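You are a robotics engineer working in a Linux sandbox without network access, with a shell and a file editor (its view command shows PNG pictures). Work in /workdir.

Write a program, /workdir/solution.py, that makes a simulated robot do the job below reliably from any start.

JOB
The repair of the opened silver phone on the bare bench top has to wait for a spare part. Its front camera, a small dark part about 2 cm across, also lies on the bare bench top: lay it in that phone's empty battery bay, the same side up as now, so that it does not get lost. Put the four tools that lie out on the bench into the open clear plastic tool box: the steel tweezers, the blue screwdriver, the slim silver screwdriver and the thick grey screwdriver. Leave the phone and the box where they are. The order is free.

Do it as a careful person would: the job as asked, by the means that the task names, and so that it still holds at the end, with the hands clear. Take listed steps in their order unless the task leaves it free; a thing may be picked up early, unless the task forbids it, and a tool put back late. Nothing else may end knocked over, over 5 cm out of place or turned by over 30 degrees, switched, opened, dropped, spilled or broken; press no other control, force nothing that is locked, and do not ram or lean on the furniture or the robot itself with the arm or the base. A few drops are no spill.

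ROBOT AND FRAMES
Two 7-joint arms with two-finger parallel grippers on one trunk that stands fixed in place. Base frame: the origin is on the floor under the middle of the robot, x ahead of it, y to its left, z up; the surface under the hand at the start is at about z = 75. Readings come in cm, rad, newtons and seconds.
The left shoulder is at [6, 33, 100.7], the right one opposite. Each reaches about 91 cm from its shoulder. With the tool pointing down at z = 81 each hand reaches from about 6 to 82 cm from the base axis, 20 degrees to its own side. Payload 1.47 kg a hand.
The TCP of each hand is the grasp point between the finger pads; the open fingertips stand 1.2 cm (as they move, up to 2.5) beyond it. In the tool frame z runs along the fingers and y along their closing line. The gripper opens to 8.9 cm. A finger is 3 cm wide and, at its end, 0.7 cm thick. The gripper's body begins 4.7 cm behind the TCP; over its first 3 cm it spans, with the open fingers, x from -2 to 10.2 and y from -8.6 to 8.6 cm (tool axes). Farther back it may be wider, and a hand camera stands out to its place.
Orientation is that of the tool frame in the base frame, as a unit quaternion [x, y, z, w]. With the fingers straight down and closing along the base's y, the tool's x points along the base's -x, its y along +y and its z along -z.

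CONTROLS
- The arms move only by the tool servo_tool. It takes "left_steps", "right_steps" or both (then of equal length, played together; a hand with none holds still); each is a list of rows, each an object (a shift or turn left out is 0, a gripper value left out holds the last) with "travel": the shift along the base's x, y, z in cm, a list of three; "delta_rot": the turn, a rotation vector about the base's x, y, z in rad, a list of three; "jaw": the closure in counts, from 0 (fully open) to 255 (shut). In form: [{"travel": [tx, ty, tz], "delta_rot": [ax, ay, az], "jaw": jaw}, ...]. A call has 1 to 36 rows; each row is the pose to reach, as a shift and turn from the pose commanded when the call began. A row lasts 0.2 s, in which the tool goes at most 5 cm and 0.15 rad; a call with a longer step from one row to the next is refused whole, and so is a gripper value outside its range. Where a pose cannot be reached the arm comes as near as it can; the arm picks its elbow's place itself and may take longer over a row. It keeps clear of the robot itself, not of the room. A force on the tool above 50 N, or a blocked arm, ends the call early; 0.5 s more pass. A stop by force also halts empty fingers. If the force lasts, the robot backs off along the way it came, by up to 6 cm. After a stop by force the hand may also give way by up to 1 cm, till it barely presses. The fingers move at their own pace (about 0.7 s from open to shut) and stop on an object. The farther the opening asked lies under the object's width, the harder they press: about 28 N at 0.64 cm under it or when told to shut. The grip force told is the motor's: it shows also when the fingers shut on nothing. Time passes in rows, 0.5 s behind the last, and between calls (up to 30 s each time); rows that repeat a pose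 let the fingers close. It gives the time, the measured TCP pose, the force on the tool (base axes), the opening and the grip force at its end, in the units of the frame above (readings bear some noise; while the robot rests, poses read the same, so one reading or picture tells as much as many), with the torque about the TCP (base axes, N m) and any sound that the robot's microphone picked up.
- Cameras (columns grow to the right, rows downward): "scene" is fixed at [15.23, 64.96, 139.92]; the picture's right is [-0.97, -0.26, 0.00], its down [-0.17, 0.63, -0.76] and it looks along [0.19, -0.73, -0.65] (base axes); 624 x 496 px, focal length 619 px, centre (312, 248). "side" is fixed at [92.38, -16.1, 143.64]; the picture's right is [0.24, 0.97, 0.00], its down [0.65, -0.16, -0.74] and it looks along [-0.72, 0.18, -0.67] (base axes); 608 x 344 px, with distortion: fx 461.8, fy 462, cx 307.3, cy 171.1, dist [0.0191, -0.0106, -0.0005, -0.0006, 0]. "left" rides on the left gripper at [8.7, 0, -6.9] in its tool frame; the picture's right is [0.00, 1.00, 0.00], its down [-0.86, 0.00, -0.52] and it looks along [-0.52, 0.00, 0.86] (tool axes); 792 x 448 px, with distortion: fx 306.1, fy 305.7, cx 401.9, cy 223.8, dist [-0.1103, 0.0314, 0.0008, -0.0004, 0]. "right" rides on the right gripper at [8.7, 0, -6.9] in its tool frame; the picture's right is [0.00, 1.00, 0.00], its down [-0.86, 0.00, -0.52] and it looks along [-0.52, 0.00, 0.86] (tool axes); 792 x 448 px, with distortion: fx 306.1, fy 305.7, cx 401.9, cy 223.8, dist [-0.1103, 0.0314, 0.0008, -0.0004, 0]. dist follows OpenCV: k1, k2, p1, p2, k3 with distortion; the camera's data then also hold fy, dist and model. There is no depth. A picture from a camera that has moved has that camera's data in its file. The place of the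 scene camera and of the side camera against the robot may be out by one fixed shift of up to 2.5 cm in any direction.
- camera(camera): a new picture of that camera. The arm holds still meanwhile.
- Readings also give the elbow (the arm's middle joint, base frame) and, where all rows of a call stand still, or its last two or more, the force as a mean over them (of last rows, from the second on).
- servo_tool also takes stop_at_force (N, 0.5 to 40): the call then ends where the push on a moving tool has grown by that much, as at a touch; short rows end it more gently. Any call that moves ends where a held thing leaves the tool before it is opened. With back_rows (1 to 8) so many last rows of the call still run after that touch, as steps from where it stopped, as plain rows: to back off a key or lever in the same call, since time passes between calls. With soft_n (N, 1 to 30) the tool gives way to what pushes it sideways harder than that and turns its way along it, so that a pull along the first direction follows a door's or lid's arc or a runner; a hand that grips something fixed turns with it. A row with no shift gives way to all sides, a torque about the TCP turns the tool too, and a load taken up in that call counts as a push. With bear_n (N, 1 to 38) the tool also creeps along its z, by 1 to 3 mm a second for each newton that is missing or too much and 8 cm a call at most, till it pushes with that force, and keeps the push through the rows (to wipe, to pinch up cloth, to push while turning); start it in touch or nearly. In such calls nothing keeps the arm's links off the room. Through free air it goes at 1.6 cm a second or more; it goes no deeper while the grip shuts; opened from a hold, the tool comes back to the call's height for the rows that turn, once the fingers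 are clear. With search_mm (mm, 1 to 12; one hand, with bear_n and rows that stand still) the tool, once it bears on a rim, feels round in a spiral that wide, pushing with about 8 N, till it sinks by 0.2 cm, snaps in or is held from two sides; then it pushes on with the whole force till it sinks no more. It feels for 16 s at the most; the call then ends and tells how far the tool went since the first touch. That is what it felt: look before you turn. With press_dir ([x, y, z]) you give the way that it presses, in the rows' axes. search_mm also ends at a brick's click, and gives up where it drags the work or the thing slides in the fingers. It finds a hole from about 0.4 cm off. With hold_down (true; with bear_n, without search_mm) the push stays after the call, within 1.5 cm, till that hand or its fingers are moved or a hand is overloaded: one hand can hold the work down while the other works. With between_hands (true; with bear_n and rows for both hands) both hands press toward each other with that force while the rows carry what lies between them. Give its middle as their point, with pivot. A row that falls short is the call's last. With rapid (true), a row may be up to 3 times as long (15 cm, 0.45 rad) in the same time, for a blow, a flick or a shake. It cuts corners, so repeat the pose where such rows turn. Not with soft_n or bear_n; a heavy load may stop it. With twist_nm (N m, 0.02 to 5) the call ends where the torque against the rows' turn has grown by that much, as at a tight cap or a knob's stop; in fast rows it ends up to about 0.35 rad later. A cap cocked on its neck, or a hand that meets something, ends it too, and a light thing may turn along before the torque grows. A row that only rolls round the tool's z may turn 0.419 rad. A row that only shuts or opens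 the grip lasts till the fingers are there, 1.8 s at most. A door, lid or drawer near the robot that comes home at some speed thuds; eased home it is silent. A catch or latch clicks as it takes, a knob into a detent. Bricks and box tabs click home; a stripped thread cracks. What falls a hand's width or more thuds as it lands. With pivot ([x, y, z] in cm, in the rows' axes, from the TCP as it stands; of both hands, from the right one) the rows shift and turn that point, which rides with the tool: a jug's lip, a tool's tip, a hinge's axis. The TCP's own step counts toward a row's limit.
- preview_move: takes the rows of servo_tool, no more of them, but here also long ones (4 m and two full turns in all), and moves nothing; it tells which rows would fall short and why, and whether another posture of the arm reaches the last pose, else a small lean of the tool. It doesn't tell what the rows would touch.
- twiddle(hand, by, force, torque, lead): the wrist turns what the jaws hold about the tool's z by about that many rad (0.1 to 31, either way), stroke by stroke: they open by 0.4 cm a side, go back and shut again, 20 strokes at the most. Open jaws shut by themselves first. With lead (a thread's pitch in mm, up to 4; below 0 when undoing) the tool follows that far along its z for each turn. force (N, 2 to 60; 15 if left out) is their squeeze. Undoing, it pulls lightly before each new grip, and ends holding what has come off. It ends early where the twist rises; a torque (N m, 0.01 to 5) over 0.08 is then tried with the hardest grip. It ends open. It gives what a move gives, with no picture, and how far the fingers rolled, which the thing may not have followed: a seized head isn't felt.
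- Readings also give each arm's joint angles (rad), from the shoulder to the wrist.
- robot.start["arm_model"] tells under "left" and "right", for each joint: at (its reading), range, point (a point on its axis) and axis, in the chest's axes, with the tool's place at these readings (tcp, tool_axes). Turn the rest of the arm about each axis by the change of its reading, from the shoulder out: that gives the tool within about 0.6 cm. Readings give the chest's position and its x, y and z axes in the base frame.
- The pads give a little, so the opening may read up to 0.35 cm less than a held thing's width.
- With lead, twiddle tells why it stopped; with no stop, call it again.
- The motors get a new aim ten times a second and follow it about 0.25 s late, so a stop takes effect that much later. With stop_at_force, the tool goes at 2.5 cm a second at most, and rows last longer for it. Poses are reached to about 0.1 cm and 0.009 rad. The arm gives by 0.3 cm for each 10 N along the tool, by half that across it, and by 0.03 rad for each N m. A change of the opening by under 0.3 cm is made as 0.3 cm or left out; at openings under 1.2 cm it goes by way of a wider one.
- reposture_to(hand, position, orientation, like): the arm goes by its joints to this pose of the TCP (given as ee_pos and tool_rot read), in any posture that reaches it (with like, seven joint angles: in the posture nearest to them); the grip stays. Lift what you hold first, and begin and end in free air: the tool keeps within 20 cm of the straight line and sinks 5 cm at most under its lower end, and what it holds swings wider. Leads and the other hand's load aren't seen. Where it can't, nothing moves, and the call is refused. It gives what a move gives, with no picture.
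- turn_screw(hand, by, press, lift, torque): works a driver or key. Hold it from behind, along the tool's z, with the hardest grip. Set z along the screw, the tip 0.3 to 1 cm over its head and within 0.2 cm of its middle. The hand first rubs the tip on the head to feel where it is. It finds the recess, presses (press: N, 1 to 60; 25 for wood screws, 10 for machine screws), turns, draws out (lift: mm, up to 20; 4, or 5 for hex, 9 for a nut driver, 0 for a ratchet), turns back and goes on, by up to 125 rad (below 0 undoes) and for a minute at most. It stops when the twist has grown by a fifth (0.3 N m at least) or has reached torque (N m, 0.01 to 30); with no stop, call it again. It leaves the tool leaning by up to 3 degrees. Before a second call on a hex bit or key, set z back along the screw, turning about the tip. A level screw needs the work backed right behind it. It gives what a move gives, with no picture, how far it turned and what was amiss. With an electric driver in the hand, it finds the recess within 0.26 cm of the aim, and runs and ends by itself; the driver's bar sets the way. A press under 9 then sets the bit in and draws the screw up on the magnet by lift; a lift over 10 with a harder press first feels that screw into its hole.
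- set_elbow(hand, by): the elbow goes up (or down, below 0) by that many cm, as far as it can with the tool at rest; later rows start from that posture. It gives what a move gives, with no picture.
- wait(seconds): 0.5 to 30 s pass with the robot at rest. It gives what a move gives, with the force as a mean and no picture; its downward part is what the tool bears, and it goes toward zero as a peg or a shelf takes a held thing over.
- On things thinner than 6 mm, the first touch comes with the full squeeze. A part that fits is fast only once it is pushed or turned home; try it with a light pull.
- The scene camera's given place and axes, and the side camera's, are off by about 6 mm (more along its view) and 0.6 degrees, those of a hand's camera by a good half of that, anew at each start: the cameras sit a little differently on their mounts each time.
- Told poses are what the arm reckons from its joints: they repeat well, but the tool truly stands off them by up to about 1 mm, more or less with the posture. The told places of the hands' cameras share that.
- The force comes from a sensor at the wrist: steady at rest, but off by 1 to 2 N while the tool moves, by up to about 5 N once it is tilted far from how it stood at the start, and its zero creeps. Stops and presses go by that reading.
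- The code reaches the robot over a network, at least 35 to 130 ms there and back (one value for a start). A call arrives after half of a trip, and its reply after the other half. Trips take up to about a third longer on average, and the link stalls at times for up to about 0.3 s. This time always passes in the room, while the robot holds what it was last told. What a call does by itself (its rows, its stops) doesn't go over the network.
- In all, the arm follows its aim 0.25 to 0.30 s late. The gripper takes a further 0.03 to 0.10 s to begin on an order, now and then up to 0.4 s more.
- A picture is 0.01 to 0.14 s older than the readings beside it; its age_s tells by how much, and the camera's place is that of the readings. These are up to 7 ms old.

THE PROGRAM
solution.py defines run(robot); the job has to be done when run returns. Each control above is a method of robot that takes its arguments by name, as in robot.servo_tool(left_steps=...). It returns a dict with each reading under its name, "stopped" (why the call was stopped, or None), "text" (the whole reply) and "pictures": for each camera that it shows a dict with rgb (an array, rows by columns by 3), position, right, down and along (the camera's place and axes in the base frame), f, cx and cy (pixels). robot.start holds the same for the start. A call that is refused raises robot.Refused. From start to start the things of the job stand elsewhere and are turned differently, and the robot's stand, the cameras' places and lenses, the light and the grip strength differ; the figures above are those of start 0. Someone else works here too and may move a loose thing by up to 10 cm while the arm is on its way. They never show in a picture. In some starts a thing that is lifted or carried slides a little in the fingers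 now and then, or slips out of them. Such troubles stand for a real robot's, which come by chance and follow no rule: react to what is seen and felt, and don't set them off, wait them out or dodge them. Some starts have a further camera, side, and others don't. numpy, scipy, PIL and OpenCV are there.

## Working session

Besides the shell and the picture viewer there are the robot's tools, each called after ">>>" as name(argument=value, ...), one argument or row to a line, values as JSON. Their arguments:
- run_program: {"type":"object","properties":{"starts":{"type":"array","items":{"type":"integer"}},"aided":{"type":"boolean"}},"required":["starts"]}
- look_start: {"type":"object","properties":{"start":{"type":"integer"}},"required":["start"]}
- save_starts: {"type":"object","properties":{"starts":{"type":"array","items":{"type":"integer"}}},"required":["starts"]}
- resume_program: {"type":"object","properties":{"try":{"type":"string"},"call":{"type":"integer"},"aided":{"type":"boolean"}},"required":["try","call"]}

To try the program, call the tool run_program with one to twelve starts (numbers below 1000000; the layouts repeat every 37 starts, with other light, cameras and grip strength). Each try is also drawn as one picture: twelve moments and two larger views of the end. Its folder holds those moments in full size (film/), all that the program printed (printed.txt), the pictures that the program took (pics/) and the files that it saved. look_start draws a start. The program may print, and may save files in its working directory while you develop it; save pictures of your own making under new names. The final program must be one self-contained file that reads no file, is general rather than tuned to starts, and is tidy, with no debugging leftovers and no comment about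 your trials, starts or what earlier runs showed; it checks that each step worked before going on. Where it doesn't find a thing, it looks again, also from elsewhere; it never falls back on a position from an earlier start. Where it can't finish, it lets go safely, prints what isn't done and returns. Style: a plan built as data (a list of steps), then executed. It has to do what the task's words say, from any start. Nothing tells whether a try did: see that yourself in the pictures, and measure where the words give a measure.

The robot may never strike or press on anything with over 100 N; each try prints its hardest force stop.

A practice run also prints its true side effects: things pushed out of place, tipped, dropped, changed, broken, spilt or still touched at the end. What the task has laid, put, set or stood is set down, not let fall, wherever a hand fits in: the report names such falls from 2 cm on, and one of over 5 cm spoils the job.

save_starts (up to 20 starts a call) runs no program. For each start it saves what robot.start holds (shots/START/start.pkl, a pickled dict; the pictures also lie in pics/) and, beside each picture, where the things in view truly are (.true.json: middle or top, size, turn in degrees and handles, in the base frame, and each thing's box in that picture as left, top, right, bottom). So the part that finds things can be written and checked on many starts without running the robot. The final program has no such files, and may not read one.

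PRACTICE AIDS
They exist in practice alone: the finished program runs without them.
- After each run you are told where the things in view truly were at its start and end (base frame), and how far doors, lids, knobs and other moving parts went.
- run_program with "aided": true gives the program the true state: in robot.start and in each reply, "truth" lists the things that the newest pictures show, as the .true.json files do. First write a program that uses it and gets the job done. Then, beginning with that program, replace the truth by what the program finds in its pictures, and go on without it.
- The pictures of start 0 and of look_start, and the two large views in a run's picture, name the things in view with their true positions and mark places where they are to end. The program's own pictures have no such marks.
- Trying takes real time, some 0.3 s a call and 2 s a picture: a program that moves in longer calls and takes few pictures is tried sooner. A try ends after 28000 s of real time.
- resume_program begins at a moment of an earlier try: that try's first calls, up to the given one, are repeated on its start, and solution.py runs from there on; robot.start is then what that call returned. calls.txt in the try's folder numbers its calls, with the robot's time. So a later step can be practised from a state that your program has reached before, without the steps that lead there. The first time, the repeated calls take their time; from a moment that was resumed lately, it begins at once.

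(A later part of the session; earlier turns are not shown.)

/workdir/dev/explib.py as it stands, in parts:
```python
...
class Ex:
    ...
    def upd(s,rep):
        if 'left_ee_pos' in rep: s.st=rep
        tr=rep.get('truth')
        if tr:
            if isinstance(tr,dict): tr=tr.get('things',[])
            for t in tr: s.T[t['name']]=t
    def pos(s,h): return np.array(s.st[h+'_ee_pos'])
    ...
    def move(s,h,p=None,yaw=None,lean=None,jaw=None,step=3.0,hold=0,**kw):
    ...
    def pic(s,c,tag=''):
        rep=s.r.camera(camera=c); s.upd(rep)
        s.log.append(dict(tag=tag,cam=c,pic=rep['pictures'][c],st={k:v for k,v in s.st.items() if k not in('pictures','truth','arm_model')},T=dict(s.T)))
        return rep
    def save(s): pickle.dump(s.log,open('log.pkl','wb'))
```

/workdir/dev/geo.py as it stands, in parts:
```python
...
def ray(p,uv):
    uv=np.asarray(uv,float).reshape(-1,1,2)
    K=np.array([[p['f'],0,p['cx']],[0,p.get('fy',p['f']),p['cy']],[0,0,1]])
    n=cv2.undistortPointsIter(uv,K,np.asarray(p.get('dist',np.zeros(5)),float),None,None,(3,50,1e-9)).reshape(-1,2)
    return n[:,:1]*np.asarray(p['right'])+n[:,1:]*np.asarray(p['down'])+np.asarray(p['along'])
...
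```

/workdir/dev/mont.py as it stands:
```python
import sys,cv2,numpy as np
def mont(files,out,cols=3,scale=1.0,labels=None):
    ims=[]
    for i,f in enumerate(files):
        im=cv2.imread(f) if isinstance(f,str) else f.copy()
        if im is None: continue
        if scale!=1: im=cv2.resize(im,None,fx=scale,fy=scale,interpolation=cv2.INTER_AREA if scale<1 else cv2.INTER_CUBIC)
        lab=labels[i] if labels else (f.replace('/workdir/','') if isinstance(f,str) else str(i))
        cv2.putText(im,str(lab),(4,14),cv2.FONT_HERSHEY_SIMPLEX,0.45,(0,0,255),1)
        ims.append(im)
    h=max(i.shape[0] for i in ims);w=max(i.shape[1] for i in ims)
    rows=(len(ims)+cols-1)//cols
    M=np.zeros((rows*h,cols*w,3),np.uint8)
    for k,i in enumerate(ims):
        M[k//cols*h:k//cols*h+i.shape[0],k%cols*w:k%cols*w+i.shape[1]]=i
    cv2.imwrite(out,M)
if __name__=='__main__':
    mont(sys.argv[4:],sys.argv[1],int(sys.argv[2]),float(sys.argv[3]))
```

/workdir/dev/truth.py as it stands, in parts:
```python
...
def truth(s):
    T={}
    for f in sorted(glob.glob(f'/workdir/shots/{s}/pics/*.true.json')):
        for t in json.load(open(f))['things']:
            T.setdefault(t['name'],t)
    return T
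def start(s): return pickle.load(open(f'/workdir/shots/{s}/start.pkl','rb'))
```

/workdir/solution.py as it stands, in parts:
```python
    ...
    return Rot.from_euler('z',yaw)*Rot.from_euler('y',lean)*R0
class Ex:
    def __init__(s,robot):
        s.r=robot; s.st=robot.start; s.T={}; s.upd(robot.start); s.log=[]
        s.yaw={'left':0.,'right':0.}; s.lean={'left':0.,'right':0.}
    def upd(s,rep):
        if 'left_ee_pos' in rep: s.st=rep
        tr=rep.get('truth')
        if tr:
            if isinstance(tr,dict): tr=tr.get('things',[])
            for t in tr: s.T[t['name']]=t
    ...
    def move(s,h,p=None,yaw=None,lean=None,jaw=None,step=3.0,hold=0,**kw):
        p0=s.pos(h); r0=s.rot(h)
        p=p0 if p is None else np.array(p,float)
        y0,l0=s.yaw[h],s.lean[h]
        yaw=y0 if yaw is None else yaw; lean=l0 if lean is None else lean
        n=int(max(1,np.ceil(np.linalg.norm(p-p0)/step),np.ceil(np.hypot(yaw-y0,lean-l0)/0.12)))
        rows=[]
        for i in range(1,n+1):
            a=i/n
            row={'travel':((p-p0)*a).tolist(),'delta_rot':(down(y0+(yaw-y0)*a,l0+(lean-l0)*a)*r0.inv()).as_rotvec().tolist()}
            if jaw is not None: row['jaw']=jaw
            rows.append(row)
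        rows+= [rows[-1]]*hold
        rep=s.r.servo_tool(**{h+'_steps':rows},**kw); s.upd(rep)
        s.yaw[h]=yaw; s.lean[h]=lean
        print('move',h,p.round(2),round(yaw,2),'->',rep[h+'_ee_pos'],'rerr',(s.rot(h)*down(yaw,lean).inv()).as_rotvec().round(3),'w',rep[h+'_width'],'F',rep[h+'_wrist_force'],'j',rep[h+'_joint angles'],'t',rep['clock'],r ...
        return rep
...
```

View /tmp/a.png

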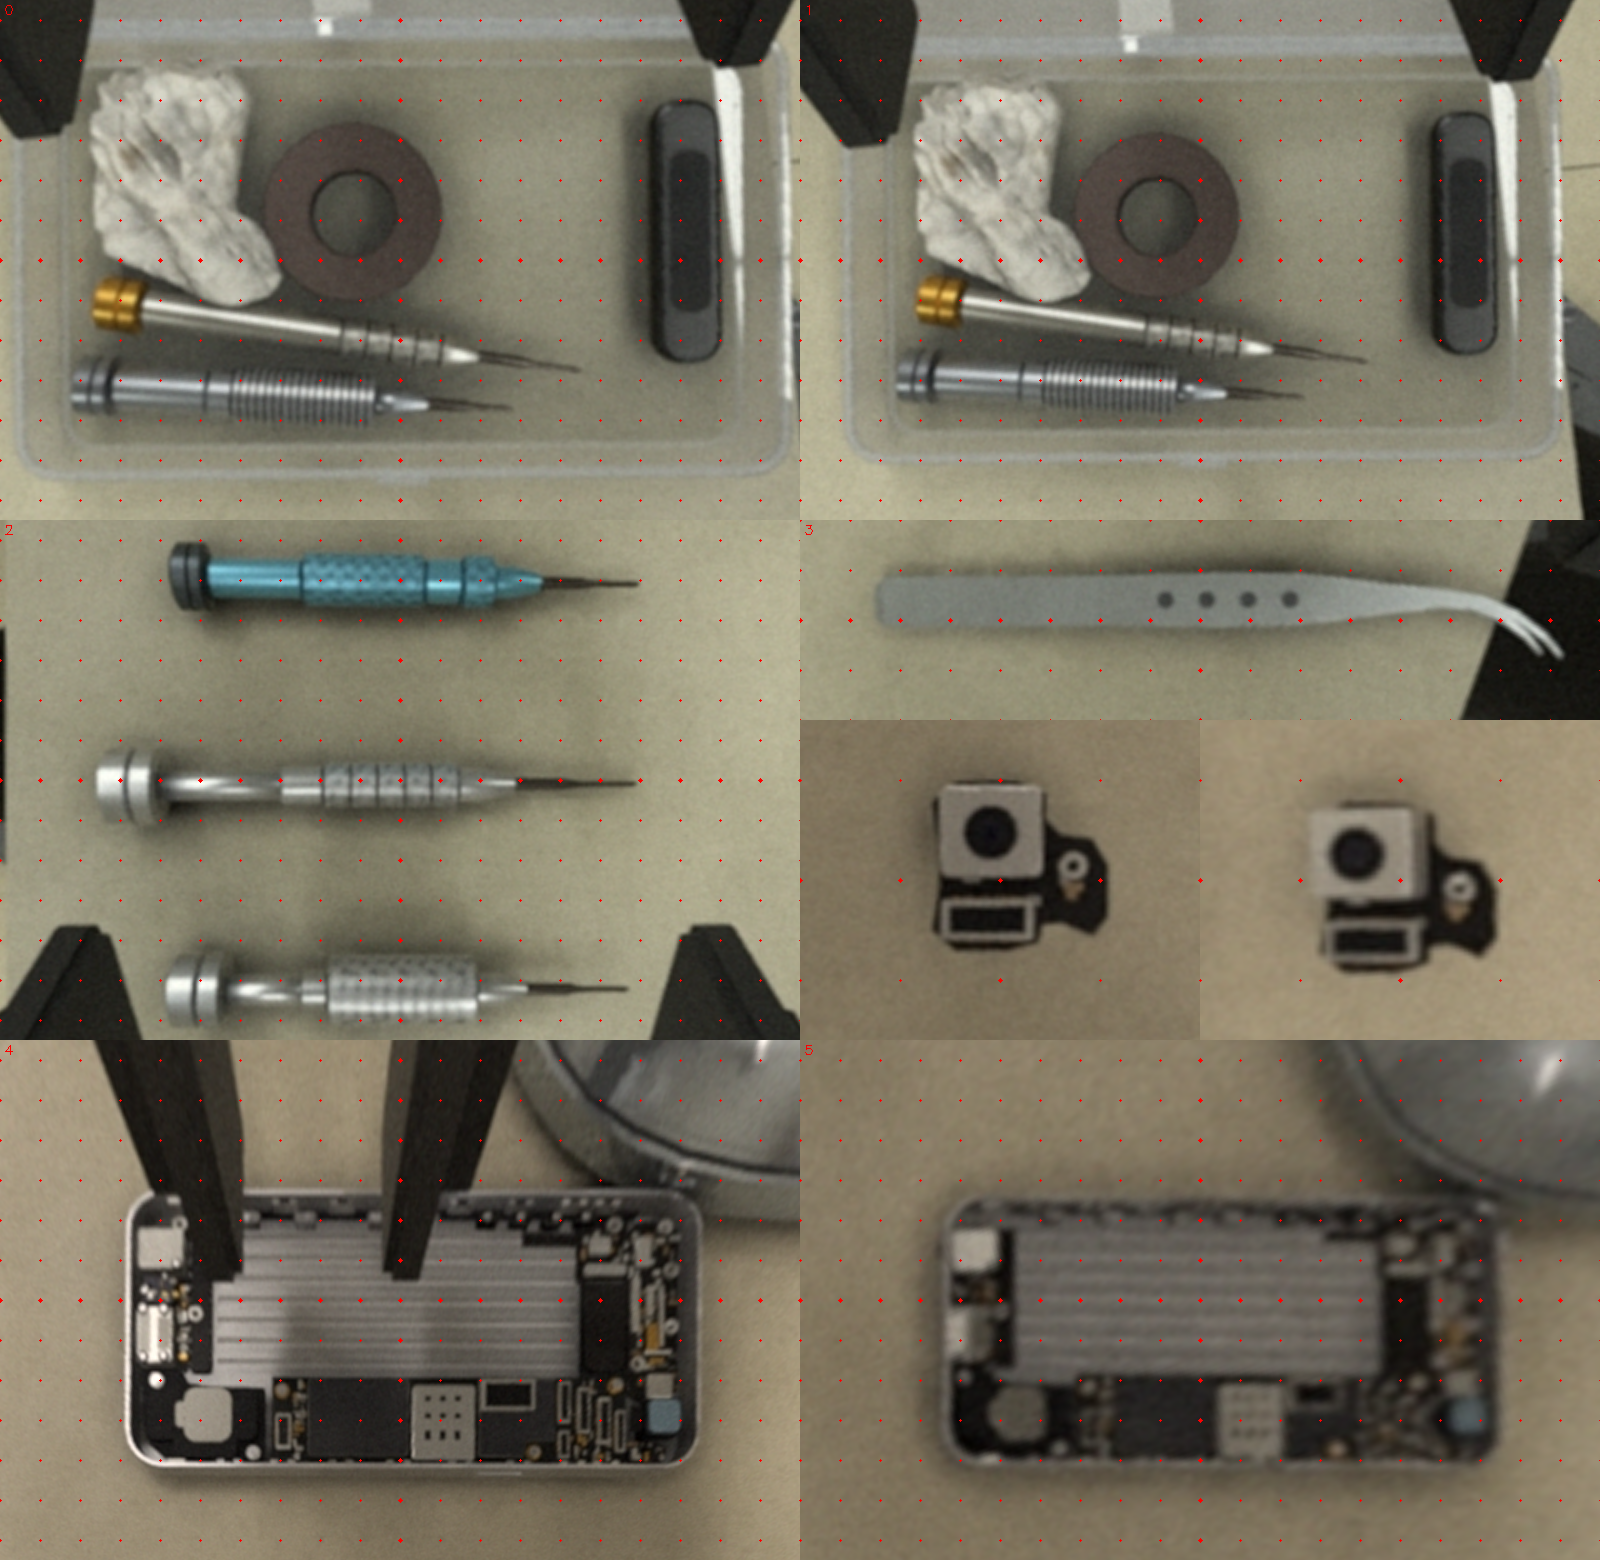

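```bash
cd /workdir/dev && python3 -c "
from geo import *; from truth import *
def tri(obs):
    A=np.zeros((3,3));b=np.zeros(3)
    for s,c,uv in obs:
        p=start(s)['pictures'][c]; off=np.array(truth(s)['silver housing battery bay']['top'])-[41.6,28.9,75.1]
        d=ray(p,uv)[0]; d/=np.linalg.norm(d); M=np.eye(3)-np.outer(d,d); A+=M; b+=M@(p['position']-off)
    return np.linalg.solve(A,b)
print('lamp',tri([(6,'side',(275,270)),(8,'scene',(625,125))]))
"
cd /workdir; cat dev/explib.py > solution.py; cat >> solution.py <<'E'
def J(w): return int(np.clip(round(255*(1-w/8.88)),0,255))
def wrap(a): return (a+np.pi)%(2*np.pi)-np.pi
def unit(a): return np.array([np.cos(a),np.sin(a)])
def mid(h,p):
    if h=='right': return np.arctan2(p[1]+33,p[0]-6)-np.pi+0.3
    return np.arctan2(p[1]-33,p[0]-6)+np.pi-0.3
def near(a,m): return m+wrap(a-m)
def go(e,h,p,yaw,**k):
    y0=e.yaw[h]
    if abs(yaw-y0)>3.5: e.move(h,(e.pos(h)+p)/2,yaw=(yaw+y0)/2,**k)
    return e.move(h,p,yaw=yaw,**k)
def show(e,n,tag):
    t=e.T.get(n); print('   TRUTH',tag,n,t.get('centre'),t.get('yaw'),t.get('tilt'),t.get('foot_top_z'))
def pose(e,n):
    t=e.T[n]; c=np.array(t['centre'][:2]); a=np.radians(t['yaw'])
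    if n=='front camera': return c-unit(a)*0.2,a
    if n=='curved tweezers': return c+unit(a+np.pi/2)*0.3,a
    return np.array(t['handles'][0][:2]),a+np.pi/2
def grab(e,h,n,yaw,w):
    for i in range(3):
        c,a=pose(e,n); yaw=yaw+wrap(2*(a-yaw))/2
        go(e,h,np.r_[c,83],yaw,lean=0,jaw=0); e.pic(h,'hover '+n); show(e,n,'hover')
        c2,a=pose(e,n)
        if np.linalg.norm(c2-c)<0.2: break
    e.move(h,np.r_[c,79.8],jaw=J(w),hold=2); e.pic(h,'low '+n); show(e,n,'low')
    e.move(h,np.r_[c,78.1],step=0.5,stop_at_force=4)
    e.move(h,np.r_[c,77.2],step=0.1,stop_at_force=3)
    rep=e.r.servo_tool(**{h+'_steps':[{'jaw':255}]}); e.upd(rep); print('   GRIP',rep[h+'_width'],rep[h+'_grasp_force'],rep[h+'_wrist_force'],rep[h+'_ee_pos'],rep['stopped'])
    e.pic(h,'grip '+n); show(e,n,'grip')
    return yaw
def run(robot):
    e=Ex(robot)
    try: job(e,robot)
    finally: e.save()
def job(e,robot):
    e.move('left',[28,22,100],yaw=0.3)
    e.move('right',[42,-36,98],yaw=-np.pi/2,lean=0.45); e.pic('right','survey')
    e.move('right',[42,-3,100],yaw=-np.pi/2,lean=0.54); e.pic('right','survey')
    bx=np.array(e.T['clear tool box']['top'])
    e.move('right',[bx[0],bx[1]-5,87],yaw=-np.pi/2,lean=0.3); e.pic('right','box')
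    print(robot.preview_move(right_steps=[{'travel':[10,40,-5]},{'travel':[25,60,-5]},{'travel':[0,0,0],'delta_rot':[0,0,2.5]}]))
    h='left'; n='front camera'
    c,a=pose(e,n); yaw=np.pi/2+wrap(2*(a-np.pi/2))/2
    e.move(h,[30,c[1],88])
    grab(e,h,n,yaw,3.2)
    e.move(h,e.pos(h)+[0,0,2],step=0.7); e.pic(h,'held '+n); show(e,n,'held')
    b=np.array(e.T['silver housing battery bay']['top'])
    e.move(h,[b[0]-1.5,b[1],79.6],yaw=np.pi/2,step=2); e.pic(h,'over '+n); show(e,n,'over')
    e.move(h,[b[0]-1.5,b[1],77.3],step=0.12,stop_at_force=3)
    rep=robot.servo_tool(left_steps=[{'jaw':J(e.st[h+'_width']+0.8)}]); e.upd(rep)
    e.move(h,e.pos(h)+[0,0,3],step=1); e.pic(h,'done '+n); show(e,n,'done')
    e.move(h,[30,b[1],85],jaw=0); e.move(h,[27,38,95])
    h='right'
    for n,w,u,v in [('curved tweezers',3.0,1.2,1.45),('cross screwdriver',3.2,2.8,2.8),('five-point screwdriver',3.2,1.7,-2.6),('three-point screwdriver',3.4,2.4,0.1)]:
        c,a=pose(e,n); B=e.T['clear tool box']; ba=np.radians(B['yaw']); bc=np.array(B['top'][:2])
        if np.hypot(c[0]-6,c[1]+33)>69: print('far'); continue
        opts=[(max(abs(wrap(a+s-mid(h,c))),abs(wrap(ba+np.pi+s-mid(h,bc)))),s) for s in (0,np.pi)]
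        s=min(opts)[1]; print('OPTS',opts)
        grab(e,h,n,near(a+s,mid(h,c)),w)
        e.move(h,np.r_[e.pos(h)[:2],81.6],step=1); e.pic(h,'held '+n); show(e,n,'held')
        for i in range(2):
            B=e.T['clear tool box']; ba=np.radians(B['yaw']); bc=np.array(B['top'][:2])
            p=bc+unit(ba)*u+unit(ba+np.pi/2)*v
            go(e,h,np.r_[p,81.6],near(ba+np.pi+s,mid(h,bc)),step=2.5)
            if i==0: e.pic(h,'over '+n); show(e,n,'over')
        e.move(h,np.r_[p,78.2],step=0.13,stop_at_force=3); e.pic(h,'down '+n); show(e,n,'down')
        rep=robot.servo_tool(right_steps=[{'jaw':J(e.st[h+'_width']+0.7)}]); e.upd(rep)
        e.move(h,np.r_[p,81.6],step=1); e.move(h,np.r_[p,86],jaw=0); e.pic(h,'done '+n); show(e,n,'done')
    go(e,'right',np.array([42,-36,98]),-np.pi/2,lean=0.45); e.pic('right','survey')
E
```

```text
lamp [ 83.40069949   8.37760624 125.96304774]
```

>>> run_program(
  starts=[0,1],
  aided=true,
)

```text
start 0: the program ran to its end; ended at 146 s after 106 calls; force stops 0; side effects: none; picture: runs/004_start0/film.png
truly, at the start (base frame, cm): front camera middle [34.2, 19.1, 75.2], turned -177.0 degrees; silver housing battery bay top [41.6, 28.9, 75.1], turned -90.0 degrees; curved tweezers middle [31.5, 7.9, 75.1], turned -160.0 degrees; clear tool box top [35.8, -30.6, 75.2], turned 174.0 degrees; five-point screwdriver middle [36.2, -5.0, 75.6], turned -90.0 degrees; cross screwdriver middle [36.8, 0.0, 75.7], turned -91.0 degrees; three-point screwdriver middle [36.8, -10.0, 75.8], turned -90.0 degrees; fan rotor middle [54.7, 35.9, 115.6], turned to -0.2 degrees (shut 0.0, open 360.0); tilting fan head middle [54.7, 38.9, 115.7], turned to -0.0 degrees (shut 0.0, open 30.0); flat screwdriver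 swivel middle [43.6, -28.2, 75.9], turned to 0.0 degrees (shut 0.0, open 360.0); flat screwdriver middle [38.3, -27.3, 75.9], turned 81.0 degrees; fan dial middle [51.6, 43.1, 95.1], turned to 0.0 degrees (shut 0.0, open 120.0); three-point screwdriver swivel middle [31.3, -10.0, 75.9], turned to -0.0 degrees (shut 0.0, open 360.0); brass-capped screwdriver swivel middle [42.8, -30.1, 75.8], turned to -0.2 degrees (shut 0.0, open 360.0); brass-capped screwdriver middle [36.9, -28.6, 75.7], turned 76.0 degrees; tool box middle [35.8, -30.5, 76.2], turned 174.0 degrees
truly, at the end (base frame, cm): front camera middle [34.1, 19.4, 75.2], turned -179.0 degrees; silver housing battery bay top [41.1, 28.9, 75.1], turned -90.0 degrees; curved tweezers middle [34.6, -32.2, 76.3], turned -7.0 degrees; clear tool box top [35.7, -30.8, 75.2], turned 176.0 degrees; five-point screwdriver middle [35.5, -27.7, 76.3], turned -102.0 degrees; cross screwdriver middle [33.5, -34.1, 76.0], turned -137.0 degrees; three-point screwdriver middle [34.6, -29.5, 76.7], turned 82.0 degrees; cotton wad middle [41.0, -33.1, 75.8]; brass-capped screwdriver swivel middle [42.8, -29.6, 75.8], turned to -35.8 degrees (shut 0.0, open 360.0); ring magnet middle [36.8, -32.0, 75.7], turned 175.0 degrees; tweezer arm middle [33.6, -31.8, 76.7], turned to 3.2 degrees (shut 0.0, open 3.0); flat screwdriver swivel middle [43.4, -28.1, 75.9], turned to 5.4 degrees (shut 0.0, open 360.0); tool box lid middle [34.9, -41.1, 76.1], turned to 188.0 degrees (shut 0.0, open 188.0); brass-capped screwdriver middle [36.8, -28.8, 75.7], turned 82.0 degrees; tool box middle [35.7, -30.7, 76.2], turned 176.0 degrees; flat screwdriver middle [38.1, -27.1, 75.9], turned 78.0 degrees
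truly, parts that move: fan rotor turns from 0 (shut) to 360 (open) degrees: -0.2 at the start, -0.2 to -0.2 on the way, -0.2 at the end; tilting fan head turns from 0 (shut) to 30 (open) degrees: -0 at the start, -0 to -0 on the way, -0 at the end; flat screwdriver swivel turns from 0 (shut) to 360 (open) degrees: 0 at the start, -3.2 to 5.4 on the way, 5.4 at the end; fan dial turns from 0 (shut) to 120 (open) degrees: 0 at the start, 0 to 0 on the way, 0 at the end; three-point screwdriver swivel turns from 0 (shut) to 360 (open) degrees: -0 at the start, -27.3 to 3.7 on the way, -27.3 at the end; brass-capped screwdriver swivel turns from 0 (shut) to 360 (open) degrees: -0.2 at the start, -37.5 to 0.8 on the way, -35.8 at the end; tweezer arm turns from 0 (shut) to 3 (open) degrees: 3.2 at the start, 0 to 3.2 on the way, 3.2 at the end; tool box lid turns from 0 (shut) to 188 (open) degrees: 188 at the start, 188 to 188 on the way, 188 at the end
10.0, 75.8] -90.0 90 [75.0, 76.7]
move right [ 35.6 -10.   78.1] -3.14 -> [35.61, -9.98, 78.07] rerr [0.002 0.002 0.004] w 3.41 F [0.0, 0.3, 0.0] j [0.89, 0.07, -0.225, 2.592, 0.04, 0.482, 0.628] t 123.9 None []
move right [ 35.6 -10.   77.2] -3.14 -> [35.55, -10.04, 77.39] rerr [ 0.002  0.002 -0.006] w 3.41 F [0.1, 0.2, 0.2] j [0.888, 0.091, -0.223, 2.597, 0.051, 0.457, 0.628] t 126.4 stopped in row 9 (right hand): the force on the tool changed by as much as was asked; the commanded pose now lies on the row's line, as far along as the tool got []
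   GRIP 1.68 28.0 [0.1, -0.4, 2.2] [35.58, -10.04, 77.48] None
   TRUTH grip three-point screwdriver [36.8, -10.0, 75.8] -90.0 90 [75.0, 76.7]
move right [ 35.58 -10.04  81.6 ] -3.14 -> [35.63, -10.05, 81.5] rerr [-0.006 -0.     0.004] w 1.68 F [-0.2, 0.2, -0.8] j [0.883, -0.033, -0.223, 2.576, -0.023, 0.6, 0.675] t 129.2 None []
   TRUTH held three-point screwdriver [36.8, -10.0, 79.8] -90.0 90 [79.0, 80.7]
move right [ 33.3  -30.73  81.6 ] -3.21 -> [33.23, -30.71, 81.58] rerr [ 0.006 -0.004  0.002] w 1.68 F [-0.1, -0.1, -0.5] j [0.504, -0.436, -0.499, 2.915, -0.333, 0.639, 0.384] t 131.7 None []
   TRUTH over three-point screwdriver [34.4, -30.8, 79.9] -94.0 90 [79.1, 80.7]
move right [ 33.3  -30.73  81.6 ] -3.21 -> [33.38, -30.73, 81.6] rerr [-0.004  0.002 -0.006] w 1.68 F [0.0, 0.0, -0.5] j [0.504, -0.424, -0.49, 2.904, -0.333, 0.644, 0.398] t 132.7 None []
move right [ 33.3  -30.73  78.2 ] -3.21 -> [33.27, -30.75, 78.87] rerr [ 0.006 -0.004  0.002] w 1.68 F [0.0, 0.1, 0.9] j [0.524, -0.311, -0.529, 2.932, -0.316, 0.496, 0.363] t 138.2 stopped in row 24 (right hand): the force on the tool changed by as much as was asked; the commanded pose now lies on the row's line, as far along as the tool got []
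   TRUTH down three-point screwdriver [34.5, -30.8, 77.2] -94.0 90 [76.4, 78.0]
move right [ 33.3  -30.73  81.6 ] -3.21 -> [33.31, -30.71, 81.55] rerr [-0.004  0.     0.002] w 2.37 F [0.1, 0.1, -0.4] j [0.497, -0.424, -0.482, 2.908, -0.33, 0.642, 0.391] t 140.6 None []
move right [ 33.3  -30.73  86.  ] -3.21 -> [33.26, -30.77, 86.0] rerr [-0.    -0.002  0.002] w 8.84 F [-0.3, 0.2, -0.4] j [0.478, -0.581, -0.431, 2.857, -0.312, 0.846, 0.389] t 142.2 None []
   TRUTH done three-point screwdriver [34.6, -29.5, 76.7] 82.0 87 [75.4, 78.0]
move right [ 42. -36.  98.] -1.57 -> [42.06, -35.97, 98.01] rerr [-0.004  0.002 -0.001] w 8.84 F [0.0, 0.0, 0.0] j [1.066, -0.874, -1.138, 2.321, -0.342, 1.25, -1.367] t 146.0 None []

start 1: the program ran to its end; ended at 145 s after 105 calls; force stops 0; side effects: none; picture: runs/004_start1/film.png
truly, at the start (base frame, cm): front camera middle [41.0, 14.0, 75.2], turned -90.0 degrees; silver housing battery bay top [46.6, 23.9, 75.1], turned -90.0 degrees; curved tweezers middle [41.9, 0.5, 75.1], turned -24.0 degrees; clear tool box top [36.2, -34.6, 75.2], turned -101.0 degrees; five-point screwdriver middle [41.2, -10.0, 75.6], turned -90.0 degrees; cross screwdriver middle [41.8, -5.0, 75.7], turned -91.0 degrees; three-point screwdriver middle [41.8, -15.0, 75.8], turned -90.0 degrees; tweezer arm middle [41.1, 1.1, 75.5], turned to 3.2 degrees (shut 0.0, open 3.0); speaker module middle [42.0, 21.0, 75.3], turned -90.0 degrees; logic board middle [47.9, 22.1, 75.3], turned -90.0 degrees; opened phone middle [47.0, 23.0, 75.3], turned -90.0 degrees; rear camera middle [53.1, 20.9, 75.3], turned -90.0 degrees; cross screwdriver swivel middle [36.1, -4.9, 75.8], turned to 0.1 degrees (shut 0.0, open 360.0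); fan dial middle [56.6, 38.1, 95.1], turned to 0.0 degrees (shut 0.0, open 120.0); fan rotor middle [59.7, 30.9, 115.6], turned to -0.2 degrees (shut 0.0, open 360.0); speaker module middle [69.9, 10.6, 80.0], turned -85.0 degrees
truly, at the end (base frame, cm): front camera middle [40.6, 14.1, 75.2], turned -90.0 degrees; silver housing battery bay top [47.1, 23.9, 75.1], turned -91.0 degrees; curved tweezers middle [37.2, -36.1, 76.3], turned 78.0 degrees; clear tool box top [36.5, -34.8, 75.2], turned -100.0 degrees; five-point screwdriver middle [33.5, -34.6, 75.8], turned -8.0 degrees; cross screwdriver middle [39.6, -37.1, 76.0], turned -45.0 degrees; three-point screwdriver middle [35.1, -35.8, 76.8], turned -12.0 degrees; tweezer arm middle [36.7, -36.9, 76.7], turned to 3.2 degrees (shut 0.0, open 3.0); tool box lid middle [46.6, -36.5, 76.1], turned to 188.0 degrees (shut 0.0, open 188.0); cross screwdriver swivel middle [37.9, -42.5, 76.9], turned to 74.1 degrees (shut 0.0, open 360.0); ring magnet middle [37.7, -33.8, 75.7], turned -100.0 degrees; tool box middle [36.3, -34.8, 76.2], turned -100.0 degrees; cotton wad middle [39.3, -29.7, 75.8]; three-point screwdriver swivel middle [33.7, -41.2, 76.9], turned to 32.8 degrees (shut 0.0, open 360.0); brass-capped screwdriver middle [34.9, -33.7, 75.7], turned 171.0 degrees; rubber press block middle [35.8, -41.8, 75.6], turned -100.0 degrees
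truly, parts that move: tweezer arm turns from 0 (shut) to 3 (open) degrees: 3.2 at the start, -0 to 3.2 on the way, 3.2 at the end; cross screwdriver swivel turns from 0 (shut) to 360 (open) degrees: 0.1 at the start, 0.1 to 74.1 on the way, 74.1 at the end; fan dial turns from 0 (shut) to 120 (open) degrees: 0 at the start, 0 to 0 on the way, 0 at the end; fan rotor turns from 0 (shut) to 360 (open) degrees: -0.2 at the start, -0.2 to -0.2 on the way, -0.2 at the end; brass-capped screwdriver swivel turns from 0 (shut) to 360 (open) degrees: -0.2 at the start, -14.4 to 0.8 on the way, -4.4 at the end; flat screwdriver swivel turns from 0 (shut) to 360 (open) degrees: 0 at the start, 0 to 2.2 on the way, -0 at the end; three-point screwdriver swivel turns from 0 (shut) to 360 (open) degrees: -0 at the start, -5.8 to 32.8 on the way, 32.8 at the end; tool box lid turns from 0 (shut) to 188 (open) degrees: 188 at the start, 188 to 188 on the way, 188 at the end
5.8] -90.0 90 [75.0, 76.7]
move right [ 40.6 -15.   78.1] -3.14 -> [40.56, -14.99, 78.12] rerr [-0.002 -0.006  0.008] w 3.36 F [0.2, 0.0, -0.1] j [0.229, 0.108, 0.246, 2.545, -0.065, 0.487, 0.522] t 123.6 None []
move right [ 40.6 -15.   77.2] -3.14 -> [40.59, -14.95, 77.51] rerr [ 0.004  0.002 -0.002] w 3.36 F [0.3, 0.1, 0.1] j [0.227, 0.129, 0.244, 2.543, -0.059, 0.473, 0.524] t 126.0 stopped in row 9 (right hand): the force on the tool changed by as much as was asked; the commanded pose now lies on the row's line, as far along as the tool got []
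   GRIP 1.68 27.6 [0.5, -1.0, 1.4] [40.6, -14.97, 77.56] None
   TRUTH grip three-point screwdriver [41.8, -15.0, 75.8] -90.0 90 [75.0, 76.7]
move right [ 40.6  -14.97  81.6 ] -3.14 -> [40.57, -14.97, 81.57] rerr [-0.002  0.004 -0.002] w 1.68 F [0.3, 0.0, -0.5] j [0.223, 0.01, 0.257, 2.522, -0.003, 0.613, 0.485] t 129.0 None []
   TRUTH held three-point screwdriver [41.8, -15.0, 79.8] -90.0 89 [79.0, 80.7]
move right [ 36.18 -37.18  81.6 ] -1.75 -> [36.15, -37.24, 81.54] rerr [-0.    -0.003 -0.002] w 1.68 F [-0.1, 0.2, -0.1] j [0.068, -0.274, -0.229, 2.819, -0.11, 0.592, -1.456] t 132.2 None []
   TRUTH over three-point screwdriver [36.4, -36.1, 79.8] -10.0 90 [79.0, 80.7]
move right [ 36.18 -37.18  81.6 ] -1.75 -> [36.27, -37.16, 81.65] rerr [0.005 0.004 0.006] w 1.68 F [0.3, -0.1, -0.3] j [0.075, -0.271, -0.232, 2.808, -0.101, 0.604, -1.468] t 133.2 None []
move right [ 36.18 -37.18  78.2 ] -1.75 -> [36.16, -37.16, 78.93] rerr [ 0.     0.    -0.004] w 1.68 F [0.3, -0.1, 0.7] j [0.082, -0.175, -0.237, 2.834, -0.089, 0.476, -1.466] t 138.5 stopped in row 24 (right hand): the force on the tool changed by as much as was asked; the commanded pose now lies on the row's line, as far along as the tool got []
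   TRUTH down three-point screwdriver [36.4, -36.0, 77.2] -10.0 90 [76.4, 78.0]
move right [ 36.18 -37.18  81.6 ] -1.75 -> [36.12, -37.12, 81.59] rerr [-0.    -0.003 -0.004] w 2.35 F [0.2, -0.1, -0.2] j [0.07, -0.279, -0.227, 2.82, -0.11, 0.593, -1.449] t 140.9 None []
move right [ 36.18 -37.18  86.  ] -1.75 -> [36.22, -37.22, 85.98] rerr [-0.001  0.004  0.003] w 8.88 F [0.1, -0.1, 0.0] j [0.065, -0.405, -0.213, 2.763, -0.12, 0.782, -1.447] t 142.7 None []
   TRUTH done three-point screwdriver [35.1, -35.8, 76.8] -12.0 89 [75.7, 77.9]
move right [ 42. -36.  98.] -1.57 -> [41.97, -35.97, 98.06] rerr [-0.004 -0.004  0.   ] w 8.88 F [0.0, -0.4, 0.9] j [0.227, -0.33, -0.51, 2.33, 0.288, 1.229, -1.939] t 144.4 None []
```

```bash
cd /workdir/runs; for s in 0 1; do sed -E 's/rerr \[[^]]*\]//; s/ j \[[^]]*\]//; s/: the force on the tool changed.*//; s/None \[\]//' 004_start$s/printed.txt | cut -c1-900 | sed -n '5,28p'; done; grep -hE "GRIP|TRUTH (down|done|held)" 004_start0/printed.txt; cd ../dev; cat > sh.py <<'E'
import sys,pickle,re
from mont import mont
import numpy as np
ims=[];labs=[]
for d in sys.argv[4:]:
    for i,l in enumerate(pickle.load(open(f'/workdir/runs/{d}/log.pkl','rb'))):
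        if re.search(sys.argv[1],l['tag']): ims.append(np.ascontiguousarray(l['pic']['rgb'][...,::-1])); labs.append(f"{d} {i} {l['tag']}")
mont(ims,'/tmp/a.png',int(sys.argv[2]),float(sys.argv[3]),labs)
E
python3 sh.py '(low|grip) front|done (cu|cr|fi|th)' 3 0.75 004_start0 004_start1
```

```text
{'stopped': None, 'text': 'right hand would fall short: row 2 (row 2: the arm is stretched; short by 2.1 cm and 0.0 rad; another posture of the arm reaches the last pose)', 'right hand would fall short': 'row 2 (row 2: the arm is stretched; short by 2.1 cm and 0.0 rad; another posture of the arm reaches the last pose)', 'truth': [{'name': 'front camera', 'centre': [34.2, 19.1, 75.2], 'size': [1.8, 1.7, 0.4], 'yaw': -177.0, 'tilt': 0, 'foot_top_z': [75.0, 75.4]}, {'name': 'silver housing battery bay', 'top': [41.6, 28.9, 75.1], 'size': [3.8, 9.0], 'yaw': -90.0}, {'name': 'curved tweezers', 'centre': [31.5, 7.9, 75.1], 'size': [13.3, 1.6, 0.1], 'yaw': -160.0, 'tilt': 0, 'foot_top_z': [75.0, 75.1], 'handles': [[31.7, 7.6, 75.2]]}, {'name': 'clear tool box', 'top': [35.8, -30.6, 75.2], 'size': [16.8, 9.3], 'yaw': 174.0}, {'name': 'five-point screwdriver', 'centre': [36.2, -5.0, 75.6], 'size'
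move left [30.   19.11 88.  ] 0.3 -> [29.97, 19.15, 88.04]  w 8.88 F [-0.3, -0.1, 0.1] t 13.6 
move left [34.4  19.11 83.  ] 0.05 -> [34.43, 19.03, 82.97]  w 8.88 F [-0.1, 0.1, -0.1] t 14.9 
   TRUTH hover front camera [34.2, 19.1, 75.2] -177.0 0 [75.0, 75.4]
move left [34.4  19.11 79.8 ] 0.05 -> [34.42, 19.21, 79.82]  w 3.24 F [-0.3, -0.2, -0.1] t 16.4 
   TRUTH low front camera [34.2, 19.1, 75.2] -177.0 0 [75.0, 75.4]
move left [34.4  19.11 78.1 ] 0.05 -> [34.43, 19.1, 78.13]  w 3.24 F [-0.2, -0.1, 0.0] t 18.0 
move left [34.4  19.11 77.2 ] 0.05 -> [34.37, 19.05, 77.48]  w 3.24 F [-0.2, 0.0, 0.3] t 20.4 stopped in row 9 (left hand)
   GRIP 0.0 22.0 [-1.0, 0.9, 8.7] [34.48, 19.0, 77.82] None
   TRUTH grip front camera [34.3, 19.3, 75.2] -178.0 0 [75.0, 75.4]
move left [34.48 19.   79.82] 0.05 -> [34.38, 19.08, 79.36]  w 0.0 F [-0.4, -0.1, -0.1] t 22.8 stopped in row 3 (left hand): the held thing left the tool; the commanded pose is now the measured one []
   TRUTH held front camera [34.1, 19.4, 75.2] -179.0 0 [75.0, 75.4]
move left [40.1 28.9 79.6] 1.57 -> [40.07, 28.9, 79.58]  w 0.0 F [-0.2, -0.2, 0.1] t 26.2 
   TRUTH over front camera [34.1, 19.4, 75.2] -179.0 0 [75.0, 75.4]
move left [40.1 28.9 77.3] 1.57 -> [40.12, 28.89, 77.56]  w 0.0 F [-0.1, -0.1, 0.4] t 31.0 stopped in row 20 (left hand)
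move left [40.09 28.9  80.64] 1.57 -> [40.1, 28.91, 80.6]  w 0.81 F [-0.1, 0.0, 0.2] t 33.6 
   TRUTH done front camera [34.1, 19.4, 75.2] -179.0 0 [75.0, 75.4]
move left [30.  28.9 85. ] 1.57 -> [30.0, 28.96, 84.95]  w 8.84 F [-0.3, -0.2, 0.0] t 35.2 
move left [27. 38. 95.] 1.57 -> [26.94, 37.97, 95.02]  w 8.84 F [-0.2, -0.1, -0.2] t 36.9 
OPTS [(np.float64(2.6565094372150124), 0), (np.float64(2.1822816695605916), 3.141592653589793)]
move right [31.6   7.62 83.  ] 0.35 -> [31.59, 7.64, 82.99]  w 8.88 F [-0.2, 0.0, 0.0] t 40.9 
   TRUTH hover curved tweezers [31.5, 7.9, 75.1] -160.0 0 [75.0, 75.1]
move right [31.6   7.62 79.8 ] 0.35 -> [31.6, 7.56, 79.8]  w 2.96 F [-0.1, 0.0, 0.0] t 42.5 
   TRUTH low curved tweezers [31.5, 7.9, 75.1] -160.0 0 [75.0, 75.1]
{'stopped': None, 'text': 'every row is in reach', 'every row is in reach': '', 'truth': [{'name': 'front camera', 'centre': [41.0, 14.0, 75.2], 'size': [1.8, 1.7, 0.4], 'yaw': -90.0, 'tilt': 0, 'foot_top_z': [75.0, 75.4]}, {'name': 'silver housing battery bay', 'top': [46.6, 23.9, 75.1], 'size': [3.8, 9.0], 'yaw': -90.0}, {'name': 'curved tweezers', 'centre': [41.9, 0.5, 75.1], 'size': [13.3, 1.6, 0.1], 'yaw': -24.0, 'tilt': 0, 'foot_top_z': [75.0, 75.1], 'handles': [[41.9, 0.8, 75.2]]}, {'name': 'clear tool box', 'top': [36.2, -34.6, 75.2], 'size': [16.8, 9.3], 'yaw': -101.0}, {'name': 'five-point screwdriver', 'centre': [41.2, -10.0, 75.6], 'size': [1.1, 1.1, 11.7], 'yaw': -90.0, 'tilt': 87, 'foot_top_z': [74.8, 76.4], 'handles': [[39.9, -10.0, 75.7]]}, {'name': 'cross screwdriver', 'centre': [41.8, -5.0, 75.7], 'size': [1.3, 1.2, 10.6], 'yaw': -91.0, 'tilt': 89, 'foot_top_z': [74.9, 
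move left [30.  14.2 88. ] 0.3 -> [29.98, 14.23, 88.01]  w 8.88 F [0.3, -0.1, 0.5] t 14.2 
move left [41.  14.2 83. ] 1.57 -> [41.03, 14.25, 83.0]  w 8.88 F [0.3, 0.1, 0.0] t 17.1 
   TRUTH hover front camera [41.0, 14.0, 75.2] -90.0 0 [75.0, 75.4]
move left [41.  14.2 79.8] 1.57 -> [40.94, 14.08, 79.83]  w 3.15 F [-0.1, -0.1, 0.3] t 18.6 
   TRUTH low front camera [41.0, 14.0, 75.2] -90.0 0 [75.0, 75.4]
move left [41.  14.2 78.1] 1.57 -> [41.03, 14.2, 78.06]  w 3.15 F [0.1, 0.1, 0.1] t 20.2 
move left [41.  14.2 77.2] 1.57 -> [41.05, 14.21, 77.49]  w 3.15 F [-0.1, 0.0, 0.4] t 22.6 stopped in row 9 (left hand)
   GRIP 0.0 21.6 [0.2, -0.7, 5.5] [41.18, 14.15, 77.82] None
   TRUTH grip front camera [40.8, 14.0, 75.2] -90.0 0 [75.0, 75.4]
move left [41.18 14.15 79.82] 1.57 -> [40.95, 14.29, 79.29]  w 0.0 F [-0.2, 0.1, 0.4] t 25.1 stopped in row 3 (left hand): the held thing left the tool; the commanded pose is now the measured one []
   TRUTH held front camera [40.6, 14.1, 75.2] -90.0 0 [75.0, 75.4]
move left [45.1 23.9 79.6] 1.57 -> [45.14, 23.89, 79.57]  w 0.0 F [-0.3, -0.2, 0.4] t 27.1 
   TRUTH over front camera [40.6, 14.1, 75.2] -90.0 0 [75.0, 75.4]
move left [45.1 23.9 77.3] 1.57 -> [45.11, 23.85, 77.56]  w 0.0 F [0.1, -0.1, 0.9] t 31.7 stopped in row 19 (left hand)
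move left [45.09 23.84 80.62] 1.57 -> [45.07, 23.9, 80.59]  w 0.8 F [0.0, -0.2, 0.3] t 34.0 
   TRUTH done front camera [40.6, 14.1, 75.2] -90.0 0 [75.0, 75.4]
move left [30.  23.9 85. ] 1.57 -> [29.91, 23.9, 84.97]  w 8.88 F [-0.4, 0.0, 0.5] t 36.2 
move left [27. 38. 95.] 1.57 -> [27.06, 38.02, 94.99]  w 8.88 F [0.2, 0.1, 0.2] t 38.0 
OPTS [(np.float64(2.0098518986281384), 0), (np.float64(1.4720808140512602), 3.141592653589793)]
move right [42.02  0.77 83.  ] -3.56 -> [41.95, 0.78, 82.93]  w 8.88 F [0.5, 0.0, 0.0] t 42.1 
   TRUTH hover curved tweezers [41.9, 0.5, 75.1] -24.0 0 [75.0, 75.1]
move right [42.02  0.77 79.8 ] -3.56 -> [42.08, 0.74, 79.84]  w 2.96 F [0.0, 0.0, -0.3] t 43.7 
   TRUTH low curved tweezers [41.9, 0.5, 75.1] -24.0 0 [75.0, 75.1]
   GRIP 0.0 22.0 [-1.0, 0.9, 8.7] [34.48, 19.0, 77.82] None
   TRUTH held front camera [34.1, 19.4, 75.2] -179.0 0 [75.0, 75.4]
   TRUTH done front camera [34.1, 19.4, 75.2] -179.0 0 [75.0, 75.4]
   GRIP 1.04 28.5 [-0.3, 0.7, 0.7] [31.54, 7.65, 77.4] None
   TRUTH held curved tweezers [31.5, 7.9, 79.3] -160.0 0 [79.2, 79.3]
   TRUTH down curved tweezers [34.6, -32.3, 76.2] -6.0 0 [76.2, 76.3]
   TRUTH done curved tweezers [34.6, -32.3, 76.3] -6.0 2 [76.1, 76.5]
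   GRIP 1.27 28.2 [-0.5, -2.1, 5.8] [35.86, -0.02, 77.42] None
   TRUTH held cross screwdriver [36.7, 0.0, 79.7] -91.0 89 [78.9, 80.4]
   TRUTH down cross screwdriver [33.7, -33.3, 77.0] -96.0 88 [76.2, 77.8]
   TRUTH done cross screwdriver [33.5, -34.1, 76.0] -138.0 81 [74.5, 77.6]
   GRIP 1.12 27.6 [0.0, -0.1, 0.7] [34.93, -4.91, 77.47] None
   TRUTH held five-point screwdriver [36.1, -4.9, 79.7] -90.0 87 [78.8, 80.6]
   TRUTH down five-point screwdriver [35.5, -28.2, 76.8] -94.0 87 [75.9, 77.7]
   TRUTH done five-point screwdriver [35.5, -28.1, 76.7] -92.0 87 [75.6, 77.7]
   GRIP 1.68 28.0 [0.1, -0.4, 2.2] [35.58, -10.04, 77.48] None
   TRUTH held three-point screwdriver [36.8, -10.0, 79.8] -90.0 90 [79.0, 80.7]
   TRUTH down three-point screwdriver [34.5, -30.8, 77.2] -94.0 90 [76.4, 78.0]
   TRUTH done three-point screwdriver [34.6, -29.5, 76.7] 82.0 87 [75.4, 78.0]
```

View /tmp/a.png

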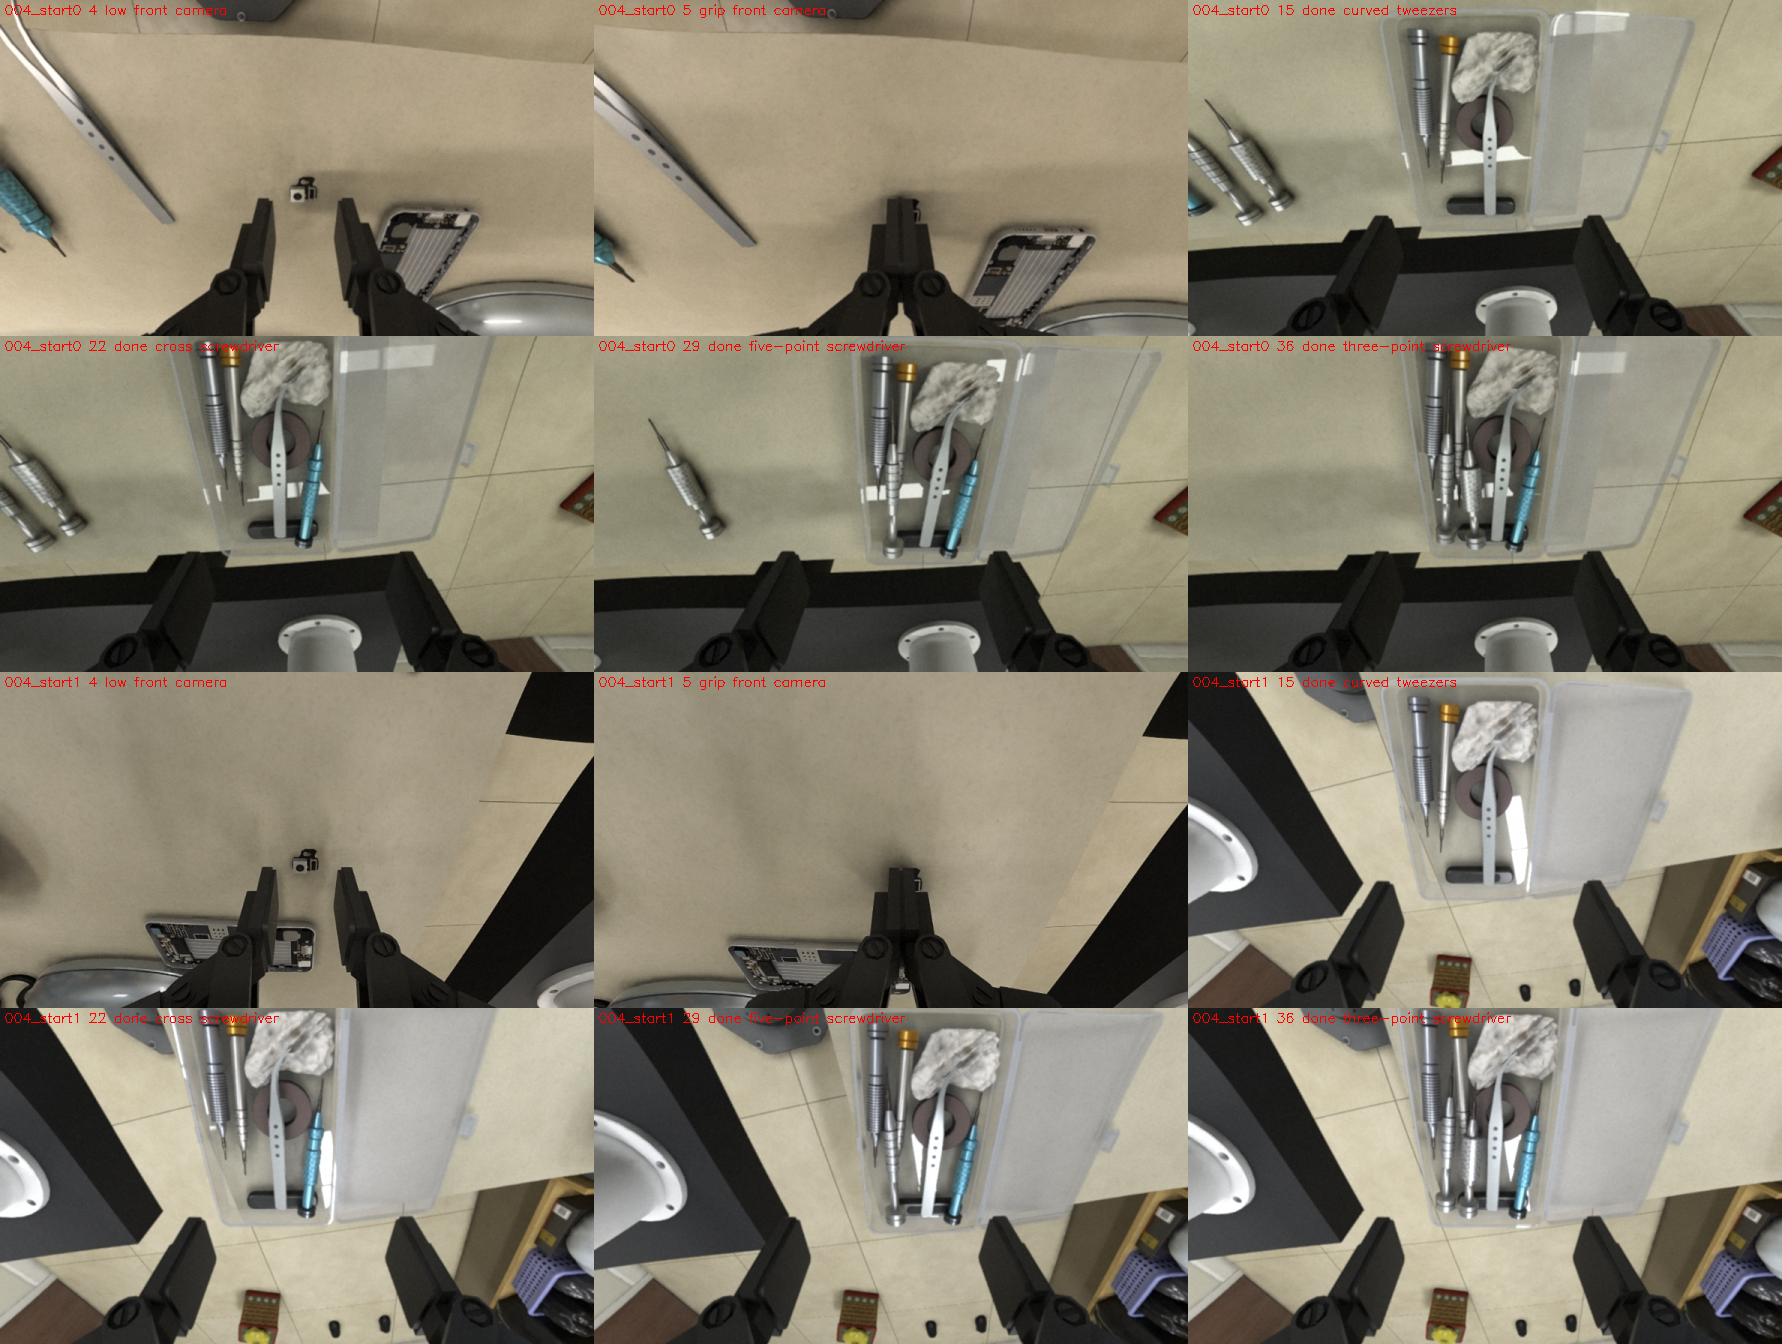

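```bash
cd /workdir; cp solution.py dev/aided1.py; python3 - <<'E'
s=open('dev/aided1.py').read()
s=s[:s.index('def job(')]
s=s.replace("        print('move',","        if s.verbose: print('move',").replace("class Ex:","class Ex:\n    verbose=False")
open('dev/base.py','w').write(s)
E
cat dev/base.py > solution.py; cat >> solution.py <<'E'
def job(e,robot):
    h='left'; n='front camera'
    e.move(h,[32,19,88],yaw=0.5)
    def rd(rep,tag): e.upd(rep); print('  ',tag,'w',rep[h+'_width'],'g',rep[h+'_grasp_force'],'F',rep[h+'_wrist_force'],'z',rep[h+'_ee_pos'][2],(rep['stopped'] or '')[:60])
    for mode in ('bear4','light','bear10'):
      for off in (0,90,45,135):
        e.pic(h); c,a=pose(e,n); yaw=np.pi/2+wrap(2*(a+np.radians(off)-np.pi/2))/2
        print(mode,off)
        e.move(h,np.r_[c,79],yaw=yaw,jaw=J(3.0),hold=2)
        e.move(h,np.r_[c,78.0],step=0.5)
        rd(e.move(h,np.r_[c,77.2],step=0.1,stop_at_force=3),'touch')
        if mode=='light':
            for w in (2.2,1.85,1.5,1.15):
                rd(robot.servo_tool(left_steps=[{'jaw':J(w)}]),'to %.2f'%w)
                if e.st[h+'_grasp_force']>5: break
        else:
            f=float(mode[4:])
            rd(robot.servo_tool(left_steps=[{}]*6+[{'jaw':255}]*5,bear_n=f),'bear')
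        rd(e.move(h,e.pos(h)+[0,0,1.2],step=0.4),'lift'); e.pic(h,'held'); show(e,n,'held')
        e.move(h,np.r_[e.pos(h)[:2],77.2],step=0.12,stop_at_force=3)
        e.upd(robot.servo_tool(left_steps=[{'jaw':J(3.0)}]))
        e.move(h,e.pos(h)+[0,0,2.5],step=1)
E
```

```text
(no output)
```

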